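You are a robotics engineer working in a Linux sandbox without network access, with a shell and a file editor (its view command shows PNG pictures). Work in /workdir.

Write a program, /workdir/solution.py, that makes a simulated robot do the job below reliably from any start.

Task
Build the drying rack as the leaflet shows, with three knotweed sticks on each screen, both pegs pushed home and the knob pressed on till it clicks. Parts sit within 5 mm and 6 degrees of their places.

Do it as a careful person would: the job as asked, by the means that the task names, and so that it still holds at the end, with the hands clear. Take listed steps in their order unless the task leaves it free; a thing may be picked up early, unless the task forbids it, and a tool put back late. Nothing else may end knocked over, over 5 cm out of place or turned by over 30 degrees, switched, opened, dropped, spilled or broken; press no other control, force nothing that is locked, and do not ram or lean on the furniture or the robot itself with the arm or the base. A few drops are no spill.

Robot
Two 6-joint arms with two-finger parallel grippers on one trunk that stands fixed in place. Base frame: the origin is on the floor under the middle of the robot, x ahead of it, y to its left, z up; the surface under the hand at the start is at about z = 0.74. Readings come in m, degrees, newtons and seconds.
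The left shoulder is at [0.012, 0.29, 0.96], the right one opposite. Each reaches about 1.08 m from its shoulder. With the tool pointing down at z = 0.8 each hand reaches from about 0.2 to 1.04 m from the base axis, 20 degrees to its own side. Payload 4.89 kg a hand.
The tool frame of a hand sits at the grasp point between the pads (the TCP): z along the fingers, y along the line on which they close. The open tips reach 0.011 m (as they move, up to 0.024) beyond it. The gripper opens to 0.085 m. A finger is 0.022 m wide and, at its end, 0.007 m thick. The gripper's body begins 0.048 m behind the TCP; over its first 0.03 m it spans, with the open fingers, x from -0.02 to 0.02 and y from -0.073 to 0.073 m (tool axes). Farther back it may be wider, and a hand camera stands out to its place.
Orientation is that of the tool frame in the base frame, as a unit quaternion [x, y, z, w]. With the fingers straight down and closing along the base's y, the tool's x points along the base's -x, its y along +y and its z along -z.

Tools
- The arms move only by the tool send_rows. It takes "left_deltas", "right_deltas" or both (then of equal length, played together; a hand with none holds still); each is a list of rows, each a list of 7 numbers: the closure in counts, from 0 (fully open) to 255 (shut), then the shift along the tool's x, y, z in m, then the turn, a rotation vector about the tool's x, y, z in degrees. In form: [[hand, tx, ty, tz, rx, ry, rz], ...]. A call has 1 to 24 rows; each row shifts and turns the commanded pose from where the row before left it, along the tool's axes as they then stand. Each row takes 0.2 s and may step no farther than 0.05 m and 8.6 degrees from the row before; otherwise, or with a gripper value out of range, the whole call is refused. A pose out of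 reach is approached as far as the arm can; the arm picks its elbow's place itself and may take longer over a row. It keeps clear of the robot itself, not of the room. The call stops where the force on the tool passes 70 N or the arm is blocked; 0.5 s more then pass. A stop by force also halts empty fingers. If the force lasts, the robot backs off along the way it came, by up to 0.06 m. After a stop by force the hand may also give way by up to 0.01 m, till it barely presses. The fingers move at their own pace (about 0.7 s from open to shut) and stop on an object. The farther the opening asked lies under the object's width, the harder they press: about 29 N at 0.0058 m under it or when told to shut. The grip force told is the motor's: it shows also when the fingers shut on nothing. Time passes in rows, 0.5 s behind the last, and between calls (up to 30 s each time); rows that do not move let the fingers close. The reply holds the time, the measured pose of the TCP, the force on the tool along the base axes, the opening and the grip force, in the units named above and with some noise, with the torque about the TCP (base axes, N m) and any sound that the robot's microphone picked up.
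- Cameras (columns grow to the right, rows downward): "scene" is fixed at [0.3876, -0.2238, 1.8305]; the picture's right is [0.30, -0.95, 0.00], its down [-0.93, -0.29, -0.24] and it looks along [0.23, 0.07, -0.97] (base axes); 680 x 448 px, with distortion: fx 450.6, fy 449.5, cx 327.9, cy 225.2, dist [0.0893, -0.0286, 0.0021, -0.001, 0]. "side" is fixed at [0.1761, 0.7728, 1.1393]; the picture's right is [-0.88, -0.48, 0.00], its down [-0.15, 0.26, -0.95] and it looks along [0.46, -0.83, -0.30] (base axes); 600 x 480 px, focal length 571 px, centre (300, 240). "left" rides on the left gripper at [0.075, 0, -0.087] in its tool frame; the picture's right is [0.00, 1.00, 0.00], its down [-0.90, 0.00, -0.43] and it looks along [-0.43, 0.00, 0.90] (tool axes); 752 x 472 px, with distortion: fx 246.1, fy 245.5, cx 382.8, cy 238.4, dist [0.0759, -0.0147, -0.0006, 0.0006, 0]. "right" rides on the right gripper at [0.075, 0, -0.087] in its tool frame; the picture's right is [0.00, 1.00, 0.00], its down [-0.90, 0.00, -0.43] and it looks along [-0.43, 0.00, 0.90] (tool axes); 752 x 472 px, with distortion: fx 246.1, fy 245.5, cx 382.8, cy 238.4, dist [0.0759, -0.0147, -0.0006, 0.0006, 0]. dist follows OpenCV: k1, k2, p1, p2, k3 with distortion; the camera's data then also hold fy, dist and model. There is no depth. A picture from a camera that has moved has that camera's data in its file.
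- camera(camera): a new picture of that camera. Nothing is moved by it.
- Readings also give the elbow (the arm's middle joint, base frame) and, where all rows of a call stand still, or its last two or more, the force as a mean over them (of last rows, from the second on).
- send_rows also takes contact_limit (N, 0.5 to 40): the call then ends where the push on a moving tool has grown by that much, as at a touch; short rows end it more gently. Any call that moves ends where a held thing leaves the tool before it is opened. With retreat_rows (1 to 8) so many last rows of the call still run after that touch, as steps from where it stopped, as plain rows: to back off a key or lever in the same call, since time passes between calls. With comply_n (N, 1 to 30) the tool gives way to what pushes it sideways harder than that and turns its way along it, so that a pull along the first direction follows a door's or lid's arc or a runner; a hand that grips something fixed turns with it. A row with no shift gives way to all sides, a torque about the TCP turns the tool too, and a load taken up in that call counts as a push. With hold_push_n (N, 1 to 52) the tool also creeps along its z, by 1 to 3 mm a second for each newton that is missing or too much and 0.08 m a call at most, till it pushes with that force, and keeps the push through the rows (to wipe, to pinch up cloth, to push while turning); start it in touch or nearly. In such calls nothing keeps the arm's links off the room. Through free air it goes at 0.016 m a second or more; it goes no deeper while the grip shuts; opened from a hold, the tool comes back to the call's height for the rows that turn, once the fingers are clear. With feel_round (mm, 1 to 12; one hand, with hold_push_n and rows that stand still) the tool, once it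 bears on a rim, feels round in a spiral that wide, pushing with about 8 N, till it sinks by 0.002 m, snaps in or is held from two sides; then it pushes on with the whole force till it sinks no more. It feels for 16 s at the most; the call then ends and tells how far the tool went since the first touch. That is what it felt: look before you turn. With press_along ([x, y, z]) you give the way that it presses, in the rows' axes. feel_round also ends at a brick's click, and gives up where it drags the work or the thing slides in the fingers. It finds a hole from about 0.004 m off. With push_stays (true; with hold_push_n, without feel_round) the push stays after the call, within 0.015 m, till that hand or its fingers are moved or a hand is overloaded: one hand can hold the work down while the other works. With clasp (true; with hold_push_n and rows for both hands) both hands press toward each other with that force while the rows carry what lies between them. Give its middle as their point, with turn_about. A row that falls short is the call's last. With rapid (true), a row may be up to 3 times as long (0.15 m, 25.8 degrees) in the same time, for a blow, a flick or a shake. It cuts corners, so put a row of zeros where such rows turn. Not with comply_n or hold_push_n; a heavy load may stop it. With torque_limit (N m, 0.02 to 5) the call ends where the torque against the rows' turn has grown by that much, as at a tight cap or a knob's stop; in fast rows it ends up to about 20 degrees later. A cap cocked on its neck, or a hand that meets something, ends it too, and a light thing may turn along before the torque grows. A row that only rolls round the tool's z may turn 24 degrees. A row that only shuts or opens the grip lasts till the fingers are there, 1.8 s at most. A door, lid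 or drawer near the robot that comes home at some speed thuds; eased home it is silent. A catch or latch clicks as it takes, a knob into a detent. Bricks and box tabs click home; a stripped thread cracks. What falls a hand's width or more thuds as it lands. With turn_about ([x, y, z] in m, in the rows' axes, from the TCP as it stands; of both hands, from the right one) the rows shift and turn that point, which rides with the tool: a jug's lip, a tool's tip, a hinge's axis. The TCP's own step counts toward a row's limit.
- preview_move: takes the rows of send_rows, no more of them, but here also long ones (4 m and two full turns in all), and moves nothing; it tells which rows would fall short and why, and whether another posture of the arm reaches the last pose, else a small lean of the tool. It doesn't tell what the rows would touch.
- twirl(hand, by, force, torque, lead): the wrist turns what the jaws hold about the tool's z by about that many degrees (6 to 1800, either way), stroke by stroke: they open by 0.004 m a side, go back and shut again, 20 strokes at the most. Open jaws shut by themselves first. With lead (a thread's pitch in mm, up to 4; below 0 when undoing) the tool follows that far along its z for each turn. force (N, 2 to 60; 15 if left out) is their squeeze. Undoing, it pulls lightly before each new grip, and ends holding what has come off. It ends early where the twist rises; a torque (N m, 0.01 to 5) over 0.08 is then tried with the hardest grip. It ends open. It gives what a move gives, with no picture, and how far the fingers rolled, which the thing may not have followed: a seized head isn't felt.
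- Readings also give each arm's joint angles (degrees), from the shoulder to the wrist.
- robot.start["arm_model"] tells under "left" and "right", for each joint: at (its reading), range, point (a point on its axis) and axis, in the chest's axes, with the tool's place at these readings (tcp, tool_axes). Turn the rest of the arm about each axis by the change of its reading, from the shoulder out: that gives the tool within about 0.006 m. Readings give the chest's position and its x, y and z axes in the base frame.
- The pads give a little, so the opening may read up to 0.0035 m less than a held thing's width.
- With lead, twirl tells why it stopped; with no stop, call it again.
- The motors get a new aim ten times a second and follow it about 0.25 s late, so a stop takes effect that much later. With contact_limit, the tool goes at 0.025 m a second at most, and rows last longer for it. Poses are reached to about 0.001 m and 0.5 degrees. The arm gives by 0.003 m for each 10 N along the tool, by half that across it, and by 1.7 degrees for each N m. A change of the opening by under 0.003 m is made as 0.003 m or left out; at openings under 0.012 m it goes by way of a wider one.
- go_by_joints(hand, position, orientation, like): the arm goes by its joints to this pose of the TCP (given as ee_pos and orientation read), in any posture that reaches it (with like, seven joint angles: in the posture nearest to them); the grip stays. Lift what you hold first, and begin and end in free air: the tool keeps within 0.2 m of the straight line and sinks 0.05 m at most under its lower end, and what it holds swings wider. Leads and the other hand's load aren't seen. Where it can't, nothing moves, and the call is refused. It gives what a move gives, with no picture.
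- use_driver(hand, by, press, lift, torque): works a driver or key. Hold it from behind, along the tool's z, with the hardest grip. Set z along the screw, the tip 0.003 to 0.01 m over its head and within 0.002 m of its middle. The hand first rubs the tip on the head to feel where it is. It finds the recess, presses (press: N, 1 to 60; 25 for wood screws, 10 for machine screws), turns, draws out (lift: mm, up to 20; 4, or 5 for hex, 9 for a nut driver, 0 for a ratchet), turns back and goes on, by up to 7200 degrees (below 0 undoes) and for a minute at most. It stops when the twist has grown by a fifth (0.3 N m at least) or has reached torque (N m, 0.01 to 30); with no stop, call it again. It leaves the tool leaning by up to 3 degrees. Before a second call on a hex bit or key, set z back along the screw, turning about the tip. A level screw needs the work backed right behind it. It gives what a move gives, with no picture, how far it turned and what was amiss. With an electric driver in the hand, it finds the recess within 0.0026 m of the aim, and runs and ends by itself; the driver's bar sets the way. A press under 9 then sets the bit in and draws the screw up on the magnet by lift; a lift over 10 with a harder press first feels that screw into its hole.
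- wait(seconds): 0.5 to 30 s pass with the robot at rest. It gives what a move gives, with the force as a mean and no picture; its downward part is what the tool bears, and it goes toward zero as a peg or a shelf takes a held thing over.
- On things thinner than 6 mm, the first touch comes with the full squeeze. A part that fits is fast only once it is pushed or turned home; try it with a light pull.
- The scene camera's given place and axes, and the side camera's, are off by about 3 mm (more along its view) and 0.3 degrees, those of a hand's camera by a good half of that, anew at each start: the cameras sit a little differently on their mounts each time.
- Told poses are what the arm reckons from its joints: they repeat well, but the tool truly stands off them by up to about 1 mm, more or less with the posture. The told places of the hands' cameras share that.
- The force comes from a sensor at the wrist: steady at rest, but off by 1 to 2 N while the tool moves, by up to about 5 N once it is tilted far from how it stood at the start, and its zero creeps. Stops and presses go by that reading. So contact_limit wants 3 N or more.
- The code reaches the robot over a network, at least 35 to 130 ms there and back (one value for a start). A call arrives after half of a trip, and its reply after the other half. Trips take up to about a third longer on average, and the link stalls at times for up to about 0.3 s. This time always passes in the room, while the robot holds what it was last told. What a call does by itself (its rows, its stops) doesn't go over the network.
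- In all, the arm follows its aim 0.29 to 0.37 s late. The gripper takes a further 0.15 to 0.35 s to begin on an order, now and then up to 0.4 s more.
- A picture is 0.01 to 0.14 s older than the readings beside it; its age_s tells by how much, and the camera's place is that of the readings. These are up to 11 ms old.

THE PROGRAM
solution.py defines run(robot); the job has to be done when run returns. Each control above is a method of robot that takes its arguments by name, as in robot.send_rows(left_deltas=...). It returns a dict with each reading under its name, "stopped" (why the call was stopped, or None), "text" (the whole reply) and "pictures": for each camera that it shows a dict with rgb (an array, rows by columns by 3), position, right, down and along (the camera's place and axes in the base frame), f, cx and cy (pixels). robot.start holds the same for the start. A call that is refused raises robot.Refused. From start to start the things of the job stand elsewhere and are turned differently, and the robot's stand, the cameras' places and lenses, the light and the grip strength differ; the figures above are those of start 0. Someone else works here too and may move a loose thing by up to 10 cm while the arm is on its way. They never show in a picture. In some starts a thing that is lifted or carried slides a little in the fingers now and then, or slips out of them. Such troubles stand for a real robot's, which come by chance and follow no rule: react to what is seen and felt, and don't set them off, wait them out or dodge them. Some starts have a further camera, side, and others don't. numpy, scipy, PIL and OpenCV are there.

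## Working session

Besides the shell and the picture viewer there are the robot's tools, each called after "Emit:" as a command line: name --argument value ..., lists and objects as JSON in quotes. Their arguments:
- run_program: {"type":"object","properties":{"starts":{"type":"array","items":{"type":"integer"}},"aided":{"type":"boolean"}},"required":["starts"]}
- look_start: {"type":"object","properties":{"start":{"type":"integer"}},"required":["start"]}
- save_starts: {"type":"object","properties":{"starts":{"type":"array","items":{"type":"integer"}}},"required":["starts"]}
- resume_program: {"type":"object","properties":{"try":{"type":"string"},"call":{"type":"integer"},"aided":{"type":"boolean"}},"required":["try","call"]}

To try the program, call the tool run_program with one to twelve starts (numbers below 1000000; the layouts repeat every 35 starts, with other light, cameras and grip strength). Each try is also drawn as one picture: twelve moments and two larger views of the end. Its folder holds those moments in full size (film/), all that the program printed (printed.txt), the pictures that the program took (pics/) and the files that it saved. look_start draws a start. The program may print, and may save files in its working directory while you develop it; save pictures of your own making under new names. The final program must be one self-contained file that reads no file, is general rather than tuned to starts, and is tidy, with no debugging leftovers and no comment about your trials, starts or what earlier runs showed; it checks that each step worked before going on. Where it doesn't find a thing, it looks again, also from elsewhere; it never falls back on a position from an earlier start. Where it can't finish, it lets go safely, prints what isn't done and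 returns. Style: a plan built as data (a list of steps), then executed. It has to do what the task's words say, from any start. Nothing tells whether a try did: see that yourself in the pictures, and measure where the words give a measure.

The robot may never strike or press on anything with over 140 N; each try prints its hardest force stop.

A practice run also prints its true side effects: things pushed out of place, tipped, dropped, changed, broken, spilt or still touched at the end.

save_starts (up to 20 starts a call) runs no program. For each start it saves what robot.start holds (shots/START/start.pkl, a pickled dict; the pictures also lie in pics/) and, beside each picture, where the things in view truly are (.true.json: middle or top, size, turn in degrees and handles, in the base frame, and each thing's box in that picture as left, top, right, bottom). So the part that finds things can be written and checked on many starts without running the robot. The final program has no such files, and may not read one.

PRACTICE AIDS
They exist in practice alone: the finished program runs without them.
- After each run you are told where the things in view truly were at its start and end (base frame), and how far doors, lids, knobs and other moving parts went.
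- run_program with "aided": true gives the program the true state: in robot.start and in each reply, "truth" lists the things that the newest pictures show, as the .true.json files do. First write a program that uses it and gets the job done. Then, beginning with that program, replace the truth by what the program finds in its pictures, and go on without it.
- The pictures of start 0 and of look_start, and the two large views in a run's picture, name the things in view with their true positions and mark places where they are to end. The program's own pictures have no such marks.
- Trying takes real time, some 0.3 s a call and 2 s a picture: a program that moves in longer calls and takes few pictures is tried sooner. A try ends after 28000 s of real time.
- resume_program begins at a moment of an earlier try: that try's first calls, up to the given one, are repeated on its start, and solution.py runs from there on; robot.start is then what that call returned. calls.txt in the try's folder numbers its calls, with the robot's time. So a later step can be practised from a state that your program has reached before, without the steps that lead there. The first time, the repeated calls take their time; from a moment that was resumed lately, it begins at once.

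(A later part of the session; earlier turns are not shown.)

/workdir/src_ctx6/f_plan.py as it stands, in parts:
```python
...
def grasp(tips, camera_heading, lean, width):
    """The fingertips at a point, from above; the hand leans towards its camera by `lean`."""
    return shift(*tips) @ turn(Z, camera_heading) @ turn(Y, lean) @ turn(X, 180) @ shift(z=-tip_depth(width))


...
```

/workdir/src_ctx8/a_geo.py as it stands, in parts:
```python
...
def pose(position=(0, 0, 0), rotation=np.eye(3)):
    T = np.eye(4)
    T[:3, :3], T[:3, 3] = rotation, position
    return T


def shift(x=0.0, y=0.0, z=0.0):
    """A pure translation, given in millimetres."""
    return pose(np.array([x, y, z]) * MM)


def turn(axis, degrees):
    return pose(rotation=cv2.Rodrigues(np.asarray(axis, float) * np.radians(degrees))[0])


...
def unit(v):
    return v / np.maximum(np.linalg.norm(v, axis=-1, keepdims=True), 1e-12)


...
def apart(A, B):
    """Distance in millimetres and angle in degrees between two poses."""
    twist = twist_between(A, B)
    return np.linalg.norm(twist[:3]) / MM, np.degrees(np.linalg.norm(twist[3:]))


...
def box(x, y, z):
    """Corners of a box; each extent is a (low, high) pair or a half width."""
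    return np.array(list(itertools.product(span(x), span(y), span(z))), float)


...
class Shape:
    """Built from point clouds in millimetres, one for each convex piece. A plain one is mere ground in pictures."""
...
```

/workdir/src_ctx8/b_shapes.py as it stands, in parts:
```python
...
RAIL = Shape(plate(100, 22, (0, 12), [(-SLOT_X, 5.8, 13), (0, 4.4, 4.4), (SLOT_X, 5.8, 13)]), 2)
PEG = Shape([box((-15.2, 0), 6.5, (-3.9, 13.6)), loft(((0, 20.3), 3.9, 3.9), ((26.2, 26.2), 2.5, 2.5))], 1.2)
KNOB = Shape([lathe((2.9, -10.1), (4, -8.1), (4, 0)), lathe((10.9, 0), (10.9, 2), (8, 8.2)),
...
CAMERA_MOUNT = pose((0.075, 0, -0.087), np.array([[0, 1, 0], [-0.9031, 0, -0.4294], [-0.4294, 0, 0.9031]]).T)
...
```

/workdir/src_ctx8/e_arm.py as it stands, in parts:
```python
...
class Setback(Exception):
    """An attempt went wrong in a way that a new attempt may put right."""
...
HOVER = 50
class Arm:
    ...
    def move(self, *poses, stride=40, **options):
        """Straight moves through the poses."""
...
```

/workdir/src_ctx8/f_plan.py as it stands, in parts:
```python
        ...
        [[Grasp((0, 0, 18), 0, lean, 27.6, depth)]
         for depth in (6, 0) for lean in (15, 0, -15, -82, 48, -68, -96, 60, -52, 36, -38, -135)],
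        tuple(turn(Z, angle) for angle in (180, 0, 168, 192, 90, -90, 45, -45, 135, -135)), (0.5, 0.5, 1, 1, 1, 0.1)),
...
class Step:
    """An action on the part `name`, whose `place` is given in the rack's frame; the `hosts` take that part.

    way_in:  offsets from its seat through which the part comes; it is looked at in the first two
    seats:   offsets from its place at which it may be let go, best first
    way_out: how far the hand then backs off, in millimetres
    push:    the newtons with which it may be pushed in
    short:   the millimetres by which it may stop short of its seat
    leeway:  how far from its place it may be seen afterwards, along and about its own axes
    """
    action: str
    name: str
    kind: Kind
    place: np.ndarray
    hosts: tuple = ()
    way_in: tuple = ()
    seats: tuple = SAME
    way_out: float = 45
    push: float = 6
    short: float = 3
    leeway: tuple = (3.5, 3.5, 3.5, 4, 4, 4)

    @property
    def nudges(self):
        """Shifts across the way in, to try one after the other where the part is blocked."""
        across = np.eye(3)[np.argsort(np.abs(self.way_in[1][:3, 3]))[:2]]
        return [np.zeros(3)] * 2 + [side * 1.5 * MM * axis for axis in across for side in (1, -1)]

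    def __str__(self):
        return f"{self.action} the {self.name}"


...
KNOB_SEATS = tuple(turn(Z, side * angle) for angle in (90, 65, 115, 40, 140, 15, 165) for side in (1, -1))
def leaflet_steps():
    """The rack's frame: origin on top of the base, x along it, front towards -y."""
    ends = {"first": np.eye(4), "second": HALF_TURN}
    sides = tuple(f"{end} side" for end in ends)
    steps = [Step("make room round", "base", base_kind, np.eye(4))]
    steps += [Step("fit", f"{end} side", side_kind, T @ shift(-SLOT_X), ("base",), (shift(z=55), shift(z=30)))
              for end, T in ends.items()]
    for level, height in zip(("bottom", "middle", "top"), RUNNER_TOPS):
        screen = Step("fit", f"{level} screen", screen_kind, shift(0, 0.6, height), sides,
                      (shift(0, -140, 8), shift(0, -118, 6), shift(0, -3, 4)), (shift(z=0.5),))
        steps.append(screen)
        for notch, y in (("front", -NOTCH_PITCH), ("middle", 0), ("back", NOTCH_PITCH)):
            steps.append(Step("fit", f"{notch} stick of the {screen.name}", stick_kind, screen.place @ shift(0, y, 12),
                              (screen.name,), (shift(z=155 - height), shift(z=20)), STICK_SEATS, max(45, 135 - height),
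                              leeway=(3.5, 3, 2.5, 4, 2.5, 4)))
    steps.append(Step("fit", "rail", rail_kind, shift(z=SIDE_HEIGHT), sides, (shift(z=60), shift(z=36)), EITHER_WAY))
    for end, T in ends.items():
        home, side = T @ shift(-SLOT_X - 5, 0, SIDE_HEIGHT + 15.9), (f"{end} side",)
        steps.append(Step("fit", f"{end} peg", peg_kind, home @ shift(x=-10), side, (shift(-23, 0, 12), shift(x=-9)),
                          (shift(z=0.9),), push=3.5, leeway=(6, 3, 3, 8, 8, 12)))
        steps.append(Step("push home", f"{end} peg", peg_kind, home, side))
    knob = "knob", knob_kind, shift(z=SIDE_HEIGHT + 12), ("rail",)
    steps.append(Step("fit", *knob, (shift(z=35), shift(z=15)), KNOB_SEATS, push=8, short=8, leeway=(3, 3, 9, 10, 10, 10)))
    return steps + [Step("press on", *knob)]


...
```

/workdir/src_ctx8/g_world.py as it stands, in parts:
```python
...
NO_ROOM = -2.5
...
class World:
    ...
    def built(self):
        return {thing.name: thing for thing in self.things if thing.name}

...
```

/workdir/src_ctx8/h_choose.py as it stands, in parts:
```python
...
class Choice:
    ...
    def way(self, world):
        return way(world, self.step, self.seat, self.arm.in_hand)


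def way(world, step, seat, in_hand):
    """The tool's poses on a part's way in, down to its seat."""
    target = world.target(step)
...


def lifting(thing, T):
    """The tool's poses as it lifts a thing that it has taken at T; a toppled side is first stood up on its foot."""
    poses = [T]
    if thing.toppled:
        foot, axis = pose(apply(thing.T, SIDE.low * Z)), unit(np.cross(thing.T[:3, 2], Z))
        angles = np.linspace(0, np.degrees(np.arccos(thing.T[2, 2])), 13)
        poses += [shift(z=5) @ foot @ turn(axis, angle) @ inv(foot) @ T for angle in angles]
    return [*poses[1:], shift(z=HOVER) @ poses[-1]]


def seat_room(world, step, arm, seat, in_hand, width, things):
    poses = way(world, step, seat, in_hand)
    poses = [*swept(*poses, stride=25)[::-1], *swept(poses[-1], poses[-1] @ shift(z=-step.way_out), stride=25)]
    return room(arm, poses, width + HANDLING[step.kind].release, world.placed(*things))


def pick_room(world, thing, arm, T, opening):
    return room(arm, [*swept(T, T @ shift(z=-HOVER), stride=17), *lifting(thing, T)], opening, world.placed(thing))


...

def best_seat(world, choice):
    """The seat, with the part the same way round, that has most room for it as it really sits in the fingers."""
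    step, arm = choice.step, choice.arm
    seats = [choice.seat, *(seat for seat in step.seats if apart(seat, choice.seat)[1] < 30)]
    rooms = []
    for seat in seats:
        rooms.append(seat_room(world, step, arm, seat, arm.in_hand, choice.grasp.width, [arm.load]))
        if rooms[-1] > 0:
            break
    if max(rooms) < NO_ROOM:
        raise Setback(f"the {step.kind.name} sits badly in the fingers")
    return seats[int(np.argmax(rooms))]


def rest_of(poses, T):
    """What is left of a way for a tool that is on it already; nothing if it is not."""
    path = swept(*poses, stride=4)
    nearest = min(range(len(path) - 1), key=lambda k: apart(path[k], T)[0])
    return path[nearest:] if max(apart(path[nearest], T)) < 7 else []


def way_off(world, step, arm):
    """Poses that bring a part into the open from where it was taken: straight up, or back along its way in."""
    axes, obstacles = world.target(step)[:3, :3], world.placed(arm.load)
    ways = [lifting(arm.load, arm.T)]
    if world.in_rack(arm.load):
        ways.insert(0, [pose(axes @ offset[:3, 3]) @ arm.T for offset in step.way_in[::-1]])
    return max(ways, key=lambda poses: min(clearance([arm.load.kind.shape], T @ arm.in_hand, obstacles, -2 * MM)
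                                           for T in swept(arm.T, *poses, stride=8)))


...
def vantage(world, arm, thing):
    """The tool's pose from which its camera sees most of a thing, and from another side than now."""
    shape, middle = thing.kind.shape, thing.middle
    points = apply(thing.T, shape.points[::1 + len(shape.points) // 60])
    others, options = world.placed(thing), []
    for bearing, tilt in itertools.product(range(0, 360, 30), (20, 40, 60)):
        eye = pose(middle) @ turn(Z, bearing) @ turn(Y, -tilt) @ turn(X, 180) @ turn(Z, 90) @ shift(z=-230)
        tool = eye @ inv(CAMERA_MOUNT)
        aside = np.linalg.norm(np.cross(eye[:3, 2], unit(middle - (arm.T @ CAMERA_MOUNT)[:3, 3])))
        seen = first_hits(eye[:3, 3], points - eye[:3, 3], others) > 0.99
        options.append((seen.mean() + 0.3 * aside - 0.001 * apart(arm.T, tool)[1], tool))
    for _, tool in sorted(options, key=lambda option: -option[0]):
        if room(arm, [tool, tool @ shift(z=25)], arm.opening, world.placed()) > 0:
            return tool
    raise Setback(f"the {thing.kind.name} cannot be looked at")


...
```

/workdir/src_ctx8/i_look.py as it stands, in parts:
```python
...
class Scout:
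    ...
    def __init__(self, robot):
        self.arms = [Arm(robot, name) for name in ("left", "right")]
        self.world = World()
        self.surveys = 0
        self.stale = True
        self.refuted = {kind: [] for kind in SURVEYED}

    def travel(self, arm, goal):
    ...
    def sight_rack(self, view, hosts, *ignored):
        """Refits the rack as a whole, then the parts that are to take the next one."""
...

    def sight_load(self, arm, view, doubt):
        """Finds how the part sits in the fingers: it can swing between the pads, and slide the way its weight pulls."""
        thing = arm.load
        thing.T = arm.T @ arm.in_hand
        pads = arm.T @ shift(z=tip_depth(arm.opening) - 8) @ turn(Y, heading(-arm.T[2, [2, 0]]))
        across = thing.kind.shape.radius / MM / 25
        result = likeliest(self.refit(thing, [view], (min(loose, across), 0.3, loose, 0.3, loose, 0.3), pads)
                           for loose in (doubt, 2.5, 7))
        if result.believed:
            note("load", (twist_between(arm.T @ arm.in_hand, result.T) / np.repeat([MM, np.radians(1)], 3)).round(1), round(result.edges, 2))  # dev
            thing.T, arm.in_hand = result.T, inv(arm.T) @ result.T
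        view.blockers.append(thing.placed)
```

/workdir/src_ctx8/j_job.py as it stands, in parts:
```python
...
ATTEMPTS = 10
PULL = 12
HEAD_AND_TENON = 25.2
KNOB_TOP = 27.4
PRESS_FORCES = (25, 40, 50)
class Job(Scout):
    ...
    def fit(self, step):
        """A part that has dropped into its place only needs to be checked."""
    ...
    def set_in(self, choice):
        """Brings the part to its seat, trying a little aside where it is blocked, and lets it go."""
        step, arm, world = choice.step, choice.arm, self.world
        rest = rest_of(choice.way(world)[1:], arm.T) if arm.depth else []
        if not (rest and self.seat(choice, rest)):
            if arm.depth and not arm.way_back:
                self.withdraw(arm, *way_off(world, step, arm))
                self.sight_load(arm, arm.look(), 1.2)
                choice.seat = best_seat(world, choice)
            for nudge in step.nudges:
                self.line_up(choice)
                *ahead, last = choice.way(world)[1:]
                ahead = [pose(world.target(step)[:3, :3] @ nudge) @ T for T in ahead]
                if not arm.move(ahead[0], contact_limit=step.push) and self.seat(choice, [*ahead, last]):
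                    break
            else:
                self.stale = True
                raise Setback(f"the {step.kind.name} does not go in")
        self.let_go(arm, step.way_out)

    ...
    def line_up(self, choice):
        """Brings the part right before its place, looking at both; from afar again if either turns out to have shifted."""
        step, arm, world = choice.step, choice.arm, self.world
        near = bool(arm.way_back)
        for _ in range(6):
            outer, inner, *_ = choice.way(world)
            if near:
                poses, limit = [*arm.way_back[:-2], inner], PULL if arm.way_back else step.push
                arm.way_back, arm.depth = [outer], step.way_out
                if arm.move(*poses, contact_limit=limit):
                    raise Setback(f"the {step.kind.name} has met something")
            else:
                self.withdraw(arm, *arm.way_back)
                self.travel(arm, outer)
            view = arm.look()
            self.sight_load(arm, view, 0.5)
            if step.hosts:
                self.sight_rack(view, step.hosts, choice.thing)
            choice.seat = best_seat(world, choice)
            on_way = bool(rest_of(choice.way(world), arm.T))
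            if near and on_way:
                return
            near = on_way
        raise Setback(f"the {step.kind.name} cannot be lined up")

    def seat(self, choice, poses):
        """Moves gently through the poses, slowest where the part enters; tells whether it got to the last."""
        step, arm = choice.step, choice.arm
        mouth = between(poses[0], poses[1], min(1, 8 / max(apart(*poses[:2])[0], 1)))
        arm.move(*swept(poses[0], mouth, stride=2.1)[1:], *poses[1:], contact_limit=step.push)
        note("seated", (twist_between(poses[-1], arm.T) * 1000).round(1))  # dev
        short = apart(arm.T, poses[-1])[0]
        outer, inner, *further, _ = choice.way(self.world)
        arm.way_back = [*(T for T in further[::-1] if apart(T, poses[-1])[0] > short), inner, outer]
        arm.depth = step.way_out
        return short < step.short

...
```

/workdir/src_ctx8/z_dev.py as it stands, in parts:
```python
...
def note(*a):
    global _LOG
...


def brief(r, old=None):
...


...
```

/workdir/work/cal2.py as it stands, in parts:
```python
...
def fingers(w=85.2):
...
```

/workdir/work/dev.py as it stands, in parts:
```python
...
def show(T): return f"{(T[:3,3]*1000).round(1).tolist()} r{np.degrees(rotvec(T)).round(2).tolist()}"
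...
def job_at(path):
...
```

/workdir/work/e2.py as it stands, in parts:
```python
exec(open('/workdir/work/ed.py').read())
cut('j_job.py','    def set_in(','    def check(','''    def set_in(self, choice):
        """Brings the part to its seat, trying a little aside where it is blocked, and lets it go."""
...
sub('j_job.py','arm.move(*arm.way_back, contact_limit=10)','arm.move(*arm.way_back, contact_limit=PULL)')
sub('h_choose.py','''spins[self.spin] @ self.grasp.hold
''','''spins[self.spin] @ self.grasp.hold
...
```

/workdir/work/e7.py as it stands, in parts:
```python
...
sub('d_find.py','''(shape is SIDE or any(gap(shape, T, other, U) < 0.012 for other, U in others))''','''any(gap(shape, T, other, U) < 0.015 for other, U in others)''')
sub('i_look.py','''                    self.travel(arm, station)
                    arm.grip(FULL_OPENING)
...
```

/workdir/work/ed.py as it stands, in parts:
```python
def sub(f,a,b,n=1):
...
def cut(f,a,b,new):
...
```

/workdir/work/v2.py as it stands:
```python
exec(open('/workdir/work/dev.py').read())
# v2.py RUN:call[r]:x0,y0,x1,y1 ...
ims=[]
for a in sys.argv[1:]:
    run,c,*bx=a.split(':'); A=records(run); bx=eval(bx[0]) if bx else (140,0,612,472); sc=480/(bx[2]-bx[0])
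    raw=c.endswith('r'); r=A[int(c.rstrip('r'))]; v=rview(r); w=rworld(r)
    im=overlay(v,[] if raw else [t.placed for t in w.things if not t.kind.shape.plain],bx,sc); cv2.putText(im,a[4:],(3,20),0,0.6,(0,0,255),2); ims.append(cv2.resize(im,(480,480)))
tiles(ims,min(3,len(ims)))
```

View /workdir/work/m.png

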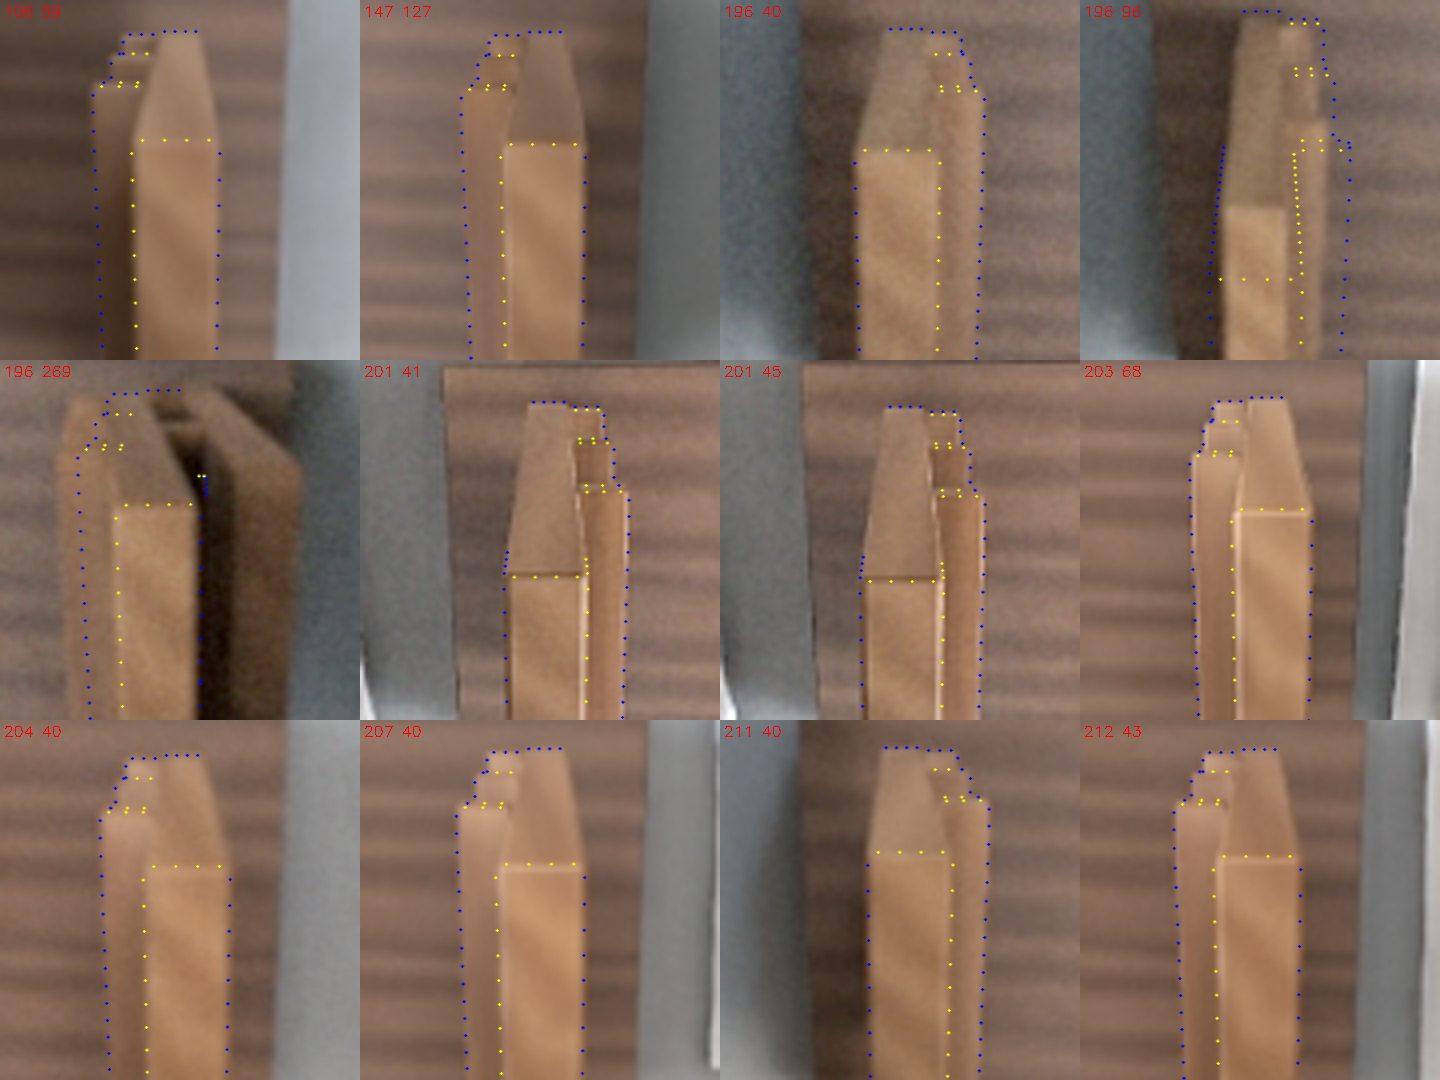

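```bash
cd /workdir; awk '/DROP fit the knob/{f=1} f' runs/029_start230/log.txt | grep -E "STEP|found|refit knob|load|choice|seated|SETB|check|near|settled" | head -60 | cut -c1-170; ls runs/029_start230/state_* | tr '\n' ' '
```

```text
[499] DROP fit the knob near 0.46 [657.0, -163.0, 970.0] 
[500] SETBACK fit the knob the knob has slipped out of the fingers
[501] STEP fit the knob cpu 155 real 1439
[559] found knob e0.32 c0.56 n402 at [660.8, -158.3, 942.3] h-178.4
[559] choice right wanted 1.4 rank 7 0 60 spin 0 opening 43.6 seat 1
[563] refit knob e0.30 c0.77 n110 at [657.2, -156.9, 942.8] h-179.8 d[-3.6, 1.4, 0.5] r[-0.0, -0.4, -2.1]
[563] refit knob e0.30 c0.78 n106 at [656.5, -157.8, 939.7] h-177.9 d[-4.3, 0.5, -2.6] r[0.0, -0.9, 0.5]
[563] refit knob e0.21 c0.57 n130 at [687.0, -149.4, 943.1] h3.0 d[26.2, 8.9, 0.8] r[-1.6, -0.1, -178.4]
[563] near []
[563] settled e0.00 c0.00 n0 at [657.2, -156.9, 942.8] h-179.8 d[0.0, 0.0, 0.0] r[0.0, 0.0, 0.0]
[566] refit knob e0.31 c0.74 n238 at [656.4, -157.5, 946.8] h-179.4 d[-0.8, -0.6, 4.0] r[0.1, -0.9, 1.8]
[566] refit knob e0.32 c0.74 n238 at [656.5, -158.2, 946.1] h157.1 d[-0.7, -1.3, 3.2] r[0.3, -3.4, 3.9]
[566] refit knob e0.28 c0.63 n294 at [686.9, -148.2, 941.7] h2.7 d[29.8, 8.7, -1.1] r[-0.8, -0.0, -177.3]
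[566] near []
[566] settled e0.00 c0.00 n0 at [656.5, -158.2, 946.1] h157.1 d[0.0, 0.0, 0.0] r[0.0, 0.0, 0.0]
[569] refit knob e0.31 c0.75 n350 at [656.4, -158.0, 945.9] h61.3 d[-0.0, 0.2, -0.1] r[0.1, -0.6, -0.8]
[569] refit knob e0.31 c0.75 n350 at [656.4, -158.0, 945.6] h29.5 d[-0.1, 0.2, -0.5] r[0.4, -1.4, -0.7]
[569] refit knob e0.20 c0.55 n420 at [677.5, -154.9, 947.6] h-6.6 d[21.1, 3.4, 1.6] r[1.8, -0.0, -179.9]
[569] near []
[569] settled e0.00 c0.00 n0 at [655.1, -157.9, 936.2] h47.8 d[-1.3, 0.1, -9.7] r[5.4, -5.0, -0.2]
[574] refit knob e0.20 c0.55 n92 at [653.7, -158.2, 970.2] h-134.4 d[-1.2, -0.1, -0.4] r[0.0, -0.4, 0.0]
[574] refit knob e0.20 c0.37 n92 at [653.7, -158.1, 969.5] h-140.7 d[-1.1, 0.1, -1.2] r[0.0, -1.8, -0.1]
[574] refit knob e0.24 c0.68 n93 at [654.3, -159.1, 980.9] h-158.0 d[-0.5, -0.9, 10.3] r[0.3, -9.2, -0.9]
[578] refit knob e0.17 c0.50 n94 at [674.2, -158.2, 960.2] h170.6 d[0.0, 0.0, -0.1] r[-0.0, 0.0, 0.0]
[578] refit knob e0.29 c0.64 n110 at [673.8, -158.2, 966.5] h170.6 d[-0.5, -0.0, 6.2] r[0.4, 2.2, 0.0]
[578] refit knob e0.29 c0.65 n122 at [670.9, -157.4, 965.5] h170.6 d[-3.3, 0.8, 5.1] r[1.8, 10.2, 0.0]
[578] load [  3.4  -0.2   5.1  -0.1 -10.4   0. ] 0.29
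[581] refit knob e0.21 c0.72 n111 at [675.0, -158.0, 960.9] h170.1 d[-0.0, 0.0, 0.1] r[0.0, 0.0, 0.0]
[581] refit knob e0.23 c0.71 n125 at [674.6, -157.8, 961.1] h170.1 d[-0.4, 0.2, 0.3] r[0.5, 2.7, -0.0]
[581] refit knob e0.28 c0.71 n133 at [671.1, -157.0, 961.3] h170.0 d[-3.9, 1.0, 0.5] r[2.8, 15.8, -0.1]
[581] load [  4.   -0.3   0.5  -0.  -16.1  -0. ] 0.28
[584] refit knob e0.22 c0.71 n135 at [675.1, -158.1, 960.6] h170.2 d[-0.0, 0.2, 0.1] r[0.0, 0.0, 0.0]
[584] refit knob e0.23 c0.71 n139 at [674.6, -158.1, 960.4] h170.2 d[-0.5, 0.2, -0.1] r[0.3, 1.8, -0.0]
[584] refit knob e0.21 c0.72 n131 at [676.6, -158.4, 959.7] h170.2 d[1.5, -0.2, -0.7] r[-1.3, -7.8, 0.0]
[586] refit knob e0.34 c0.72 n89 at [675.3, -158.0, 940.2] h170.2 d[0.0, 0.1, 0.1] r[0.0, 0.0, 0.0]
[586] refit knob e0.35 c0.73 n93 at [675.1, -158.0, 940.2] h170.2 d[-0.1, 0.2, 0.1] r[0.1, 0.4, 0.0]
[586] refit knob e0.31 c0.74 n84 at [676.7, -158.2, 939.3] h170.2 d[1.4, -0.1, -0.8] r[-1.3, -7.6, 0.0]
[586] load [ 0.2 -0.1  0.1 -0.  -0.4  0. ] 0.35
[588] seated [-2.   0.1 -0.1  2.4 -6.7  3.5]
[591] refit knob e0.83 c0.55 n56 at [675.0, -157.5, 922.6] h-99.3 d[0.2, 0.4, -3.5] r[-5.8, 6.3, 0.2]
[591] refit knob e0.85 c0.57 n62 at [673.0, -158.1, 922.8] h-89.9 d[-1.7, -0.2, -3.3] r[-6.8, 13.9, 8.9]
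[591] check fit the knob True [  0.5  -1.7  -3.3 -12.5  -9.1   8.9]
[595] refit knob e0.49 c0.70 n148 at [674.5, -156.2, 923.0] h-98.9 d[0.4, 1.1, -2.5] r[-4.9, 4.1, 0.4]
[595] refit knob e0.50 c0.72 n172 at [676.1, -154.8, 927.0] h-96.2 d[2.0, 2.6, 1.6] r[3.0, 21.0, 3.2]
[595] check fit the knob True [ -2.8   1.6   1.6 -21.2  -0.5   3.2]
[595] SETBACK fit the knob the knob is not in its place
[595] STEP fit the knob cpu 215 real 1738
[595] choice right wanted 1.4 rank 0 0 15 spin 5 opening 43.6 seat 1
[599] refit knob e0.29 c0.86 n116 at [675.8, -156.9, 927.5] h-95.9 d[-0.4, -2.1, 0.4] r[0.1, 0.1, 0.3]
[599] refit knob e0.32 c0.86 n115 at [674.8, -159.3, 929.1] h-86.0 d[-1.3, -4.5, 2.0] r[-3.9, 1.2, 10.2]
[599] refit knob e0.37 c0.89 n72 at [682.1, -156.6, 926.5] h83.9 d[6.0, -1.9, -0.5] r[0.2, 0.0, -179.9]
[599] near []
[599] settled e0.00 c0.00 n0 at [674.8, -159.3, 929.1] h-86.0 d[0.0, 0.0, 0.0] r[0.0, 0.0, 0.0]
[602] refit knob e0.30 c0.78 n217 at [675.2, -160.1, 927.8] h-85.5 d[0.3, -0.8, -1.2] r[-0.4, 0.1, 0.5]
[602] refit knob e0.43 c0.78 n211 at [667.0, -154.7, 925.1] h-100.3 d[-7.8, 4.5, -4.0] r[3.7, 7.8, -14.6]
[602] refit knob e0.44 c0.84 n163 at [683.4, -153.6, 924.3] h94.7 d[8.5, 5.7, -4.8] r[0.3, 1.3, -179.4]
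[602] settled e0.00 c0.00 n0 at [667.0, -154.7, 925.1] h-100.3 d[0.0, 0.0, 0.0] r[0.0, 0.0, -0.0]
[605] refit knob e0.38 c0.77 n328 at [666.5, -153.8, 925.0] h-101.8 d[-0.5, 0.9, -0.1] r[0.8, 1.6, -1.5]
[605] refit knob e0.39 c0.78 n329 at [666.3, -152.5, 925.5] h-108.1 d[-0.7, 2.2, 0.4] r[1.6, 3.6, -7.8]
[605] refit knob e0.31 c0.80 n252 at [684.2, -156.0, 926.5] h81.8 d[17.2, -1.3, 1.4] r[0.3, 1.4, -177.9]
runs/029_start230/state_0.pkl runs/029_start230/state_104.pkl runs/029_start230/state_128.pkl runs/029_start230/state_150.pkl runs/029_start230/state_170.pkl runs/029_start230/state_189.pkl runs/029_start230/state_207.pkl runs/029_start230/state_226.pkl runs/029_start230/state_239.pkl runs/029_start230/state_26.pkl runs/029_start230/state_290.pkl runs/029_start230/state_309.pkl runs/029_start230/state_327.pkl runs/029_start230/state_346.pkl runs/029_start230/state_365.pkl runs/029_start230/state_386.pkl runs/029_start230/state_396.pkl runs/029_start230/state_414.pkl runs/029_start230/state_45.pkl runs/029_start230/state_468.pkl runs/029_start230/state_481.pkl runs/029_start230/state_501.pkl runs/029_start230/state_595.pkl runs/029_start230/state_623.pkl runs/029_start230/state_64.pkl runs/029_start230/state_653.pkl runs/029_start230/state_682.pkl runs/029_start230/state_85.pkl 
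```

```bash
cd /workdir; awk '/DROP fit the knob/{f=1} f' runs/029_start230/log.txt | grep -E "STEP|found|refit knob|load|choice|seated|SETB|check|near|settled" | sed -n 61,95p | cut -c1-170; B=300,130,450,280; python work/v2.py 029_start230:563r:$B 029_start230:566r:$B 029_start230:569r:$B 029_start230:595r:$B 029_start230:602r:$B 029_start230:605r:$B
cat > work/x9.py <<'E'
exec(open('/workdir/work/dev.py').read())
job=job_at('/workdir/runs/029_start230/state_653.pkl'); w=job.world
th=[t for t in w.things if t.kind is knob_kind][0]
print(show(th.T), th.name)
for arm in job.arms:
    try: print(arm.name, show(vantage(w,arm,th)))
    except Setback as s: print(arm.name, s)
E
python work/x9.py
```

```text
[605] near []
[605] settled e0.00 c0.00 n0 at [666.3, -152.5, 925.5] h-108.1 d[0.0, 0.0, 0.0] r[-0.0, -0.0, -0.0]
[610] refit knob e0.27 c0.32 n87 at [666.7, -153.2, 960.2] h161.7 d[0.7, -0.2, -0.4] r[0.1, 0.2, 0.0]
[610] refit knob e0.26 c0.33 n88 at [666.6, -153.2, 960.0] h161.7 d[0.6, -0.2, -0.5] r[0.3, 0.8, 0.0]
[610] refit knob e0.29 c0.33 n89 at [667.0, -153.4, 959.1] h161.7 d[1.0, -0.3, -1.5] r[0.2, 0.6, 0.0]
[613] refit knob e0.45 c0.33 n87 at [674.3, -157.7, 960.9] h170.6 d[0.5, -0.1, 0.3] r[-0.0, -0.1, 0.0]
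[613] refit knob e0.45 c0.33 n88 at [674.9, -157.8, 960.7] h170.6 d[1.1, -0.2, 0.1] r[-0.2, -1.3, 0.0]
[613] refit knob e0.45 c0.34 n87 at [675.0, -157.8, 960.7] h170.6 d[1.2, -0.2, 0.1] r[-0.3, -1.7, 0.0]
[615] refit knob e0.41 c0.27 n87 at [674.9, -157.8, 940.5] h170.6 d[0.4, -0.1, 0.2] r[-0.0, -0.1, 0.0]
[615] refit knob e0.42 c0.30 n87 at [675.6, -157.9, 940.3] h170.6 d[1.1, -0.2, 0.1] r[-0.3, -1.6, -0.0]
[615] refit knob e0.42 c0.29 n87 at [675.8, -157.9, 940.3] h170.6 d[1.3, -0.2, 0.0] r[-0.4, -2.3, 0.0]
[617] seated [-0.5  0.1  0.2 -6.  -2.8  2.2]
[620] refit knob e0.11 c0.02 n115 at [674.9, -158.7, 931.9] h-99.3 d[0.7, -0.5, 6.7] r[2.5, 0.2, 0.2]
[620] refit knob e0.18 c0.06 n88 at [671.6, -157.9, 913.0] h-100.6 d[-2.5, 0.3, -12.2] r[-0.8, -4.1, -1.1]
[620] check fit the knob False [  0.1  -2.6 -12.2   4.1  -0.1  -1.1]
[623] refit knob e0.15 c0.01 n218 at [672.5, -156.6, 934.1] h-99.6 d[-1.3, 1.2, 8.6] r[0.4, -1.2, -0.2]
[623] refit knob e0.18 c0.01 n195 at [667.0, -156.1, 922.7] h-98.9 d[-6.8, 1.7, -2.7] r[0.9, -22.5, -0.4]
[623] check fit the knob False [-0.6 -7.  -2.7 22.   4.6 -0.4]
[623] SETBACK fit the knob the knob is not in its place
[623] STEP fit the knob cpu 222 real 1798
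[653] found knob e0.66 c0.71 n317 at [812.0, -179.9, 759.0] h-48.4
[653] SETBACK fit the knob the knob cannot be looked at
[653] STEP fit the knob cpu 240 real 1864
[653] SETBACK fit the knob the knob cannot be looked at
[653] STEP fit the knob cpu 251 real 1883
[653] SETBACK fit the knob the knob cannot be looked at
[653] STEP fit the knob cpu 261 real 1902
[682] refit knob e0.71 c0.78 n297 at [811.3, -179.3, 760.4] h-36.8 d[-0.7, 0.6, 1.3] r[-0.8, -4.5, 4.5]
[682] refit knob e0.71 c0.77 n323 at [811.3, -179.6, 761.2] h-30.5 d[-0.7, 0.3, 2.2] r[-0.4, -8.6, 4.1]
[682] refit knob e0.37 c0.56 n475 at [789.6, -178.0, 760.2] h129.7 d[-22.3, 1.9, 1.1] r[0.5, -0.1, 177.4]
[682] settled e0.00 c0.00 n0 at [811.2, -178.4, 758.8] h-43.8 d[-0.1, 1.2, -2.5] r[0.0, 9.1, 1.6]
[682] SETBACK fit the knob the knob cannot be looked at
[682] STEP fit the knob cpu 273 real 1997
[682] SETBACK fit the knob the knob cannot be looked at
[682] STEP fit the knob cpu 282 real 2009
[812.0, -179.9, 759.0] r[138.92, -25.21, -111.13] 
left the knob cannot be looked at
right the knob cannot be looked at
```

View /workdir/work/m.png

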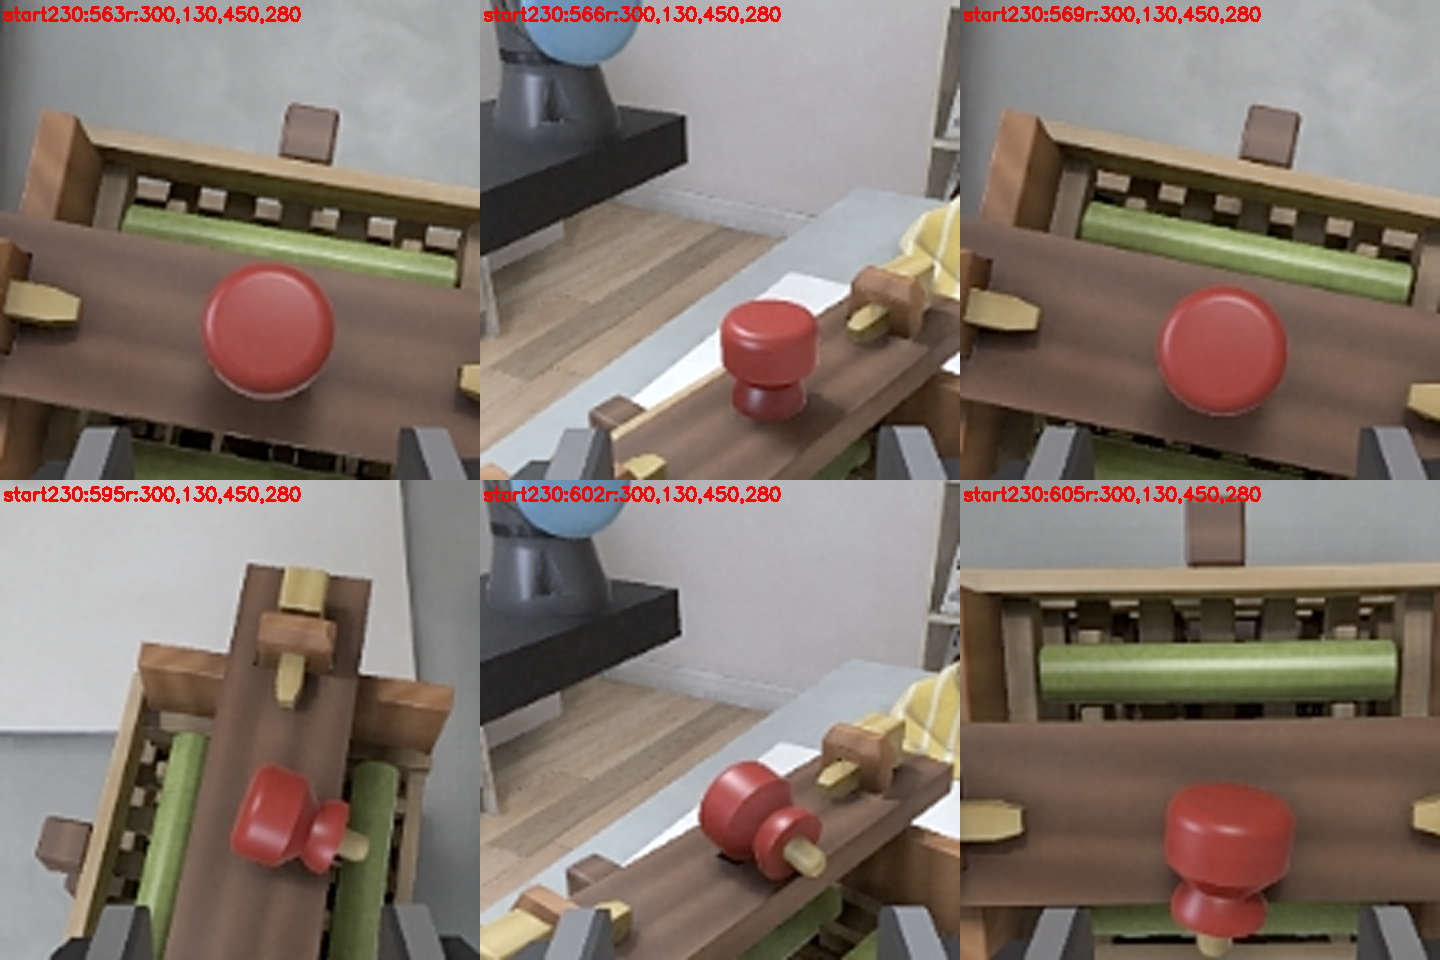

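```bash
cd /workdir; cat work/ed.py; cat > /tmp/e1.py <<'E'
exec(open('/workdir/work/ed.py').read())
# --- knob hole
sub('b_shapes.py', '''PEG = Shape(''', '''RAIL_HOLE = Shape([box(4.4, 4.4, (-0.1, 0))], 0.8)
PEG = Shape(''')
sub('f_plan.py', '''    leeway:  how far from its place it may be seen afterwards, along and about its own axes
''', '''    leeway:  how far from its place it may be seen afterwards, along and about its own axes
    hole:    the dark opening that takes it, if that shows on the way in
''')
cut('f_plan.py', '''
    @property
    def nudges''', '''
    def __str__''', '''    hole: Shape | None = None
''')
sub('f_plan.py', '''    steps.append(Step("fit", *knob, (shift(z=35), shift(z=15)), KNOB_SEATS, push=8, short=8, leeway=(3, 3, 9, 10, 10, 10)))''',
 '''    steps.append(Step("fit", *knob, (shift(z=35), shift(z=15)), KNOB_SEATS, push=4, short=6.5,
                      leeway=(3, 3, 9, 10, 10, 10), hole=RAIL_HOLE))''')
sub('f_plan.py', "(15, 0, -15, -82, 48, -68, -96, 60, -52, 36, -38, -135)", "(15, 0, -15, -82, -68, -52, 48, -96, -38, 36, 60, -135)")
sub('i_look.py', '''    def sight_load(self''', '''    def sight_hole(self, view, step):
        """Shifts a step's host till its hole is where the view shows it."""
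        host, target = self.world.built()[step.hosts[0]], self.world.target(step)
        hole = fit([(step.hole, target)], [view], [], (1.5, 1.5, 0.01, 0.01, 0.01, 0.01), target, darkness)
        note("hole", brief(hole, target))  # dev
        if hole.edges > 0.45:
            host.T = hole.T @ inv(target) @ host.T

    def sight_load(self''')
sub('j_job.py', '''                self.sight_rack(view, step.hosts, choice.thing)
''', '''                self.sight_rack(view, step.hosts, choice.thing)
            if step.hole:
                self.sight_hole(view, step)
''')
# --- nudges in the hand's frame
sub('j_job.py', '''PULL = 12
''', '''PULL = 12
NUDGES = ((0, 0), (0, 0), (1.5, 0), (-1.5, 0), (0, 1.5), (0, -1.5), (3, 0), (-3, 0))
''')
cut('j_job.py', '''            for nudge in step.nudges:''', '''            else:
                self.stale = True
                raise Setback(f"the {step.kind.name} does not go in")''', '''            for nudge in NUDGES:
                self.line_up(choice)
                poses = aside(choice.way(world)[1:], *nudge)
                if not arm.move(poses[0], contact_limit=step.push) and self.seat(choice, poses):
                    break
''')
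sub('j_job.py', "min(1, 8 / max(", "min(1, 14 / max(")
sub('h_choose.py', '''def lifting(thing, T):''', '''def aside(poses, along_pads, across_pads):
    """The tool's poses on a way in, shifted by so many millimetres at right angles to that way."""
    closing = poses[0][:3, 1]
    along = unit(np.cross(poses[0][:3, 3] - poses[-1][:3, 3], closing))
    return [shift(*(along_pads * along + across_pads * closing)) @ T for T in poses]


def lifting(thing, T):''')
cut('h_choose.py', '''def lifting(thing, T):''', '''def seat_room''', '''def lifted(thing, T):
    """The tool's pose once it has lifted a thing from T; a toppled side may swing down in the fingers."""
    return shift(z=190 if thing.toppled else HOVER) @ T


''')
sub('h_choose.py', "*lifting(thing, T)], opening", "lifted(thing, T)], opening")
sub('h_choose.py', "ways = [lifting(arm.load, arm.T)]", "ways = [[lifted(arm.load, arm.T)]]")
cut('h_choose.py', '''def best_seat''', '''def rest_of''', '''def best_seat(world, choice):
    """A seat that has room for the part as it really sits in the fingers; if at all possible, the same way round."""
    step, arm = choice.step, choice.arm
    seats = sorted([choice.seat, *step.seats], key=lambda seat: apart(seat, choice.seat)[1] > 30)
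    rooms = []
    for seat in seats:
        if rooms and max(rooms) > (NO_ROOM if apart(seat, choice.seat)[1] > 30 else 0):
            break
        rooms.append(seat_room(world, step, arm, seat, arm.in_hand, choice.grasp.width, [arm.load]))
    if max(rooms) < NO_ROOM:
        raise Setback(f"the {step.kind.name} sits badly in the fingers")
    return seats[int(np.argmax(rooms))]


''')
# --- vantage from farther off
sub('h_choose.py', '''    for bearing, tilt in itertools.product(range(0, 360, 30), (20, 40, 60)):
        eye = pose(middle) @ turn(Z, bearing) @ turn(Y, -tilt) @ turn(X, 180) @ turn(Z, 90) @ shift(z=-230)''',
'''    for bearing, tilt, distance in itertools.product(range(0, 360, 30), (20, 40, 60), (230, 350)):
        eye = pose(middle) @ turn(Z, bearing) @ turn(Y, -tilt) @ turn(X, 180) @ turn(Z, 90) @ shift(z=-distance)''')
sub('h_choose.py', '''        aside = np.linalg.norm(np.cross(eye[:3, 2], unit(middle - (arm.T @ CAMERA_MOUNT)[:3, 3])))''',
 '''        change = np.linalg.norm(np.cross(eye[:3, 2], unit(middle - (arm.T @ CAMERA_MOUNT)[:3, 3])))''')
sub('h_choose.py', "seen.mean() + 0.3 * aside - 0.001 * apart(arm.T, tool)[1]", "seen.mean() + 0.3 * change - 0.001 * apart(arm.T, tool)[1] - 0.005 * distance")
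E
python /tmp/e1.py; git -C /workdir status 2>/dev/null | head -2; grep -n "nudges\|hole" src/*.py | cut -c1-140
```

```text
def sub(f,a,b,n=1):
    f='/workdir/src/'+f if '/' not in f else f
    s=open(f).read(); assert s.count(a)>=1,(f,a); open(f,'w').write(s.replace(a,b) if n==0 else s.replace(a,b,n))
def cut(f,a,b,new):
    f='/workdir/src/'+f if '/' not in f else f
    s=open(f).read(); i=s.index(a); j=s.index(b,i) if b else len(s); open(f,'w').write(s[:i]+new+s[j:])
src/b_shapes.py:15:def plate(length, width, z, holes):
src/b_shapes.py:16:    """A plate with square-cornered holes along x, each (centre, half length, half width)."""
src/b_shapes.py:18:    for centre, half, across in holes:
src/d_find.py:107:    whole = footprint(pieces, size)
src/d_find.py:110:        bands = [(z, cut, grown(whole, 4) & ~cut) for z, cut in cuts]
src/d_find.py:113:        bands = [(0.3 * low + 0.7 * high, whole, grown(whole, blur + 4) & ~grown(whole, blur))]
src/d_find.py:116:        bands = [(MAT_Z - 0.004, whole & grown(~whole, 3) & grounded, grown(whole, 3) & ~whole & grounded)]
src/f_plan.py:102:    hole:    the dark opening that takes it, if that shows on the way in
src/f_plan.py:115:    hole: Shape | None = None
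src/f_plan.py:150:                      leeway=(3, 3, 9, 10, 10, 10), hole=RAIL_HOLE))
src/i_look.py:59:        """Looks over the whole table, each time from other places, and brings the world up to date."""
src/i_look.py:183:        """Refits the rack as a whole, then the parts that are to take the next one."""
src/i_look.py:193:    def sight_hole(self, view, step):
src/i_look.py:194:        """Shifts a step's host till its hole is where the view shows it."""
src/i_look.py:196:        hole = fit([(step.hole, target)], [view], [], (1.5, 1.5, 0.01, 0.01, 0.01, 0.01), target, darkness)
src/i_look.py:197:        note("hole", brief(hole, target))  # dev
src/i_look.py:198:        if hole.edges > 0.45:
src/i_look.py:199:            host.T = hole.T @ inv(target) @ host.T
src/j_job.py:198:            if step.hole:
src/j_job.py:199:                self.sight_hole(view, step)
```

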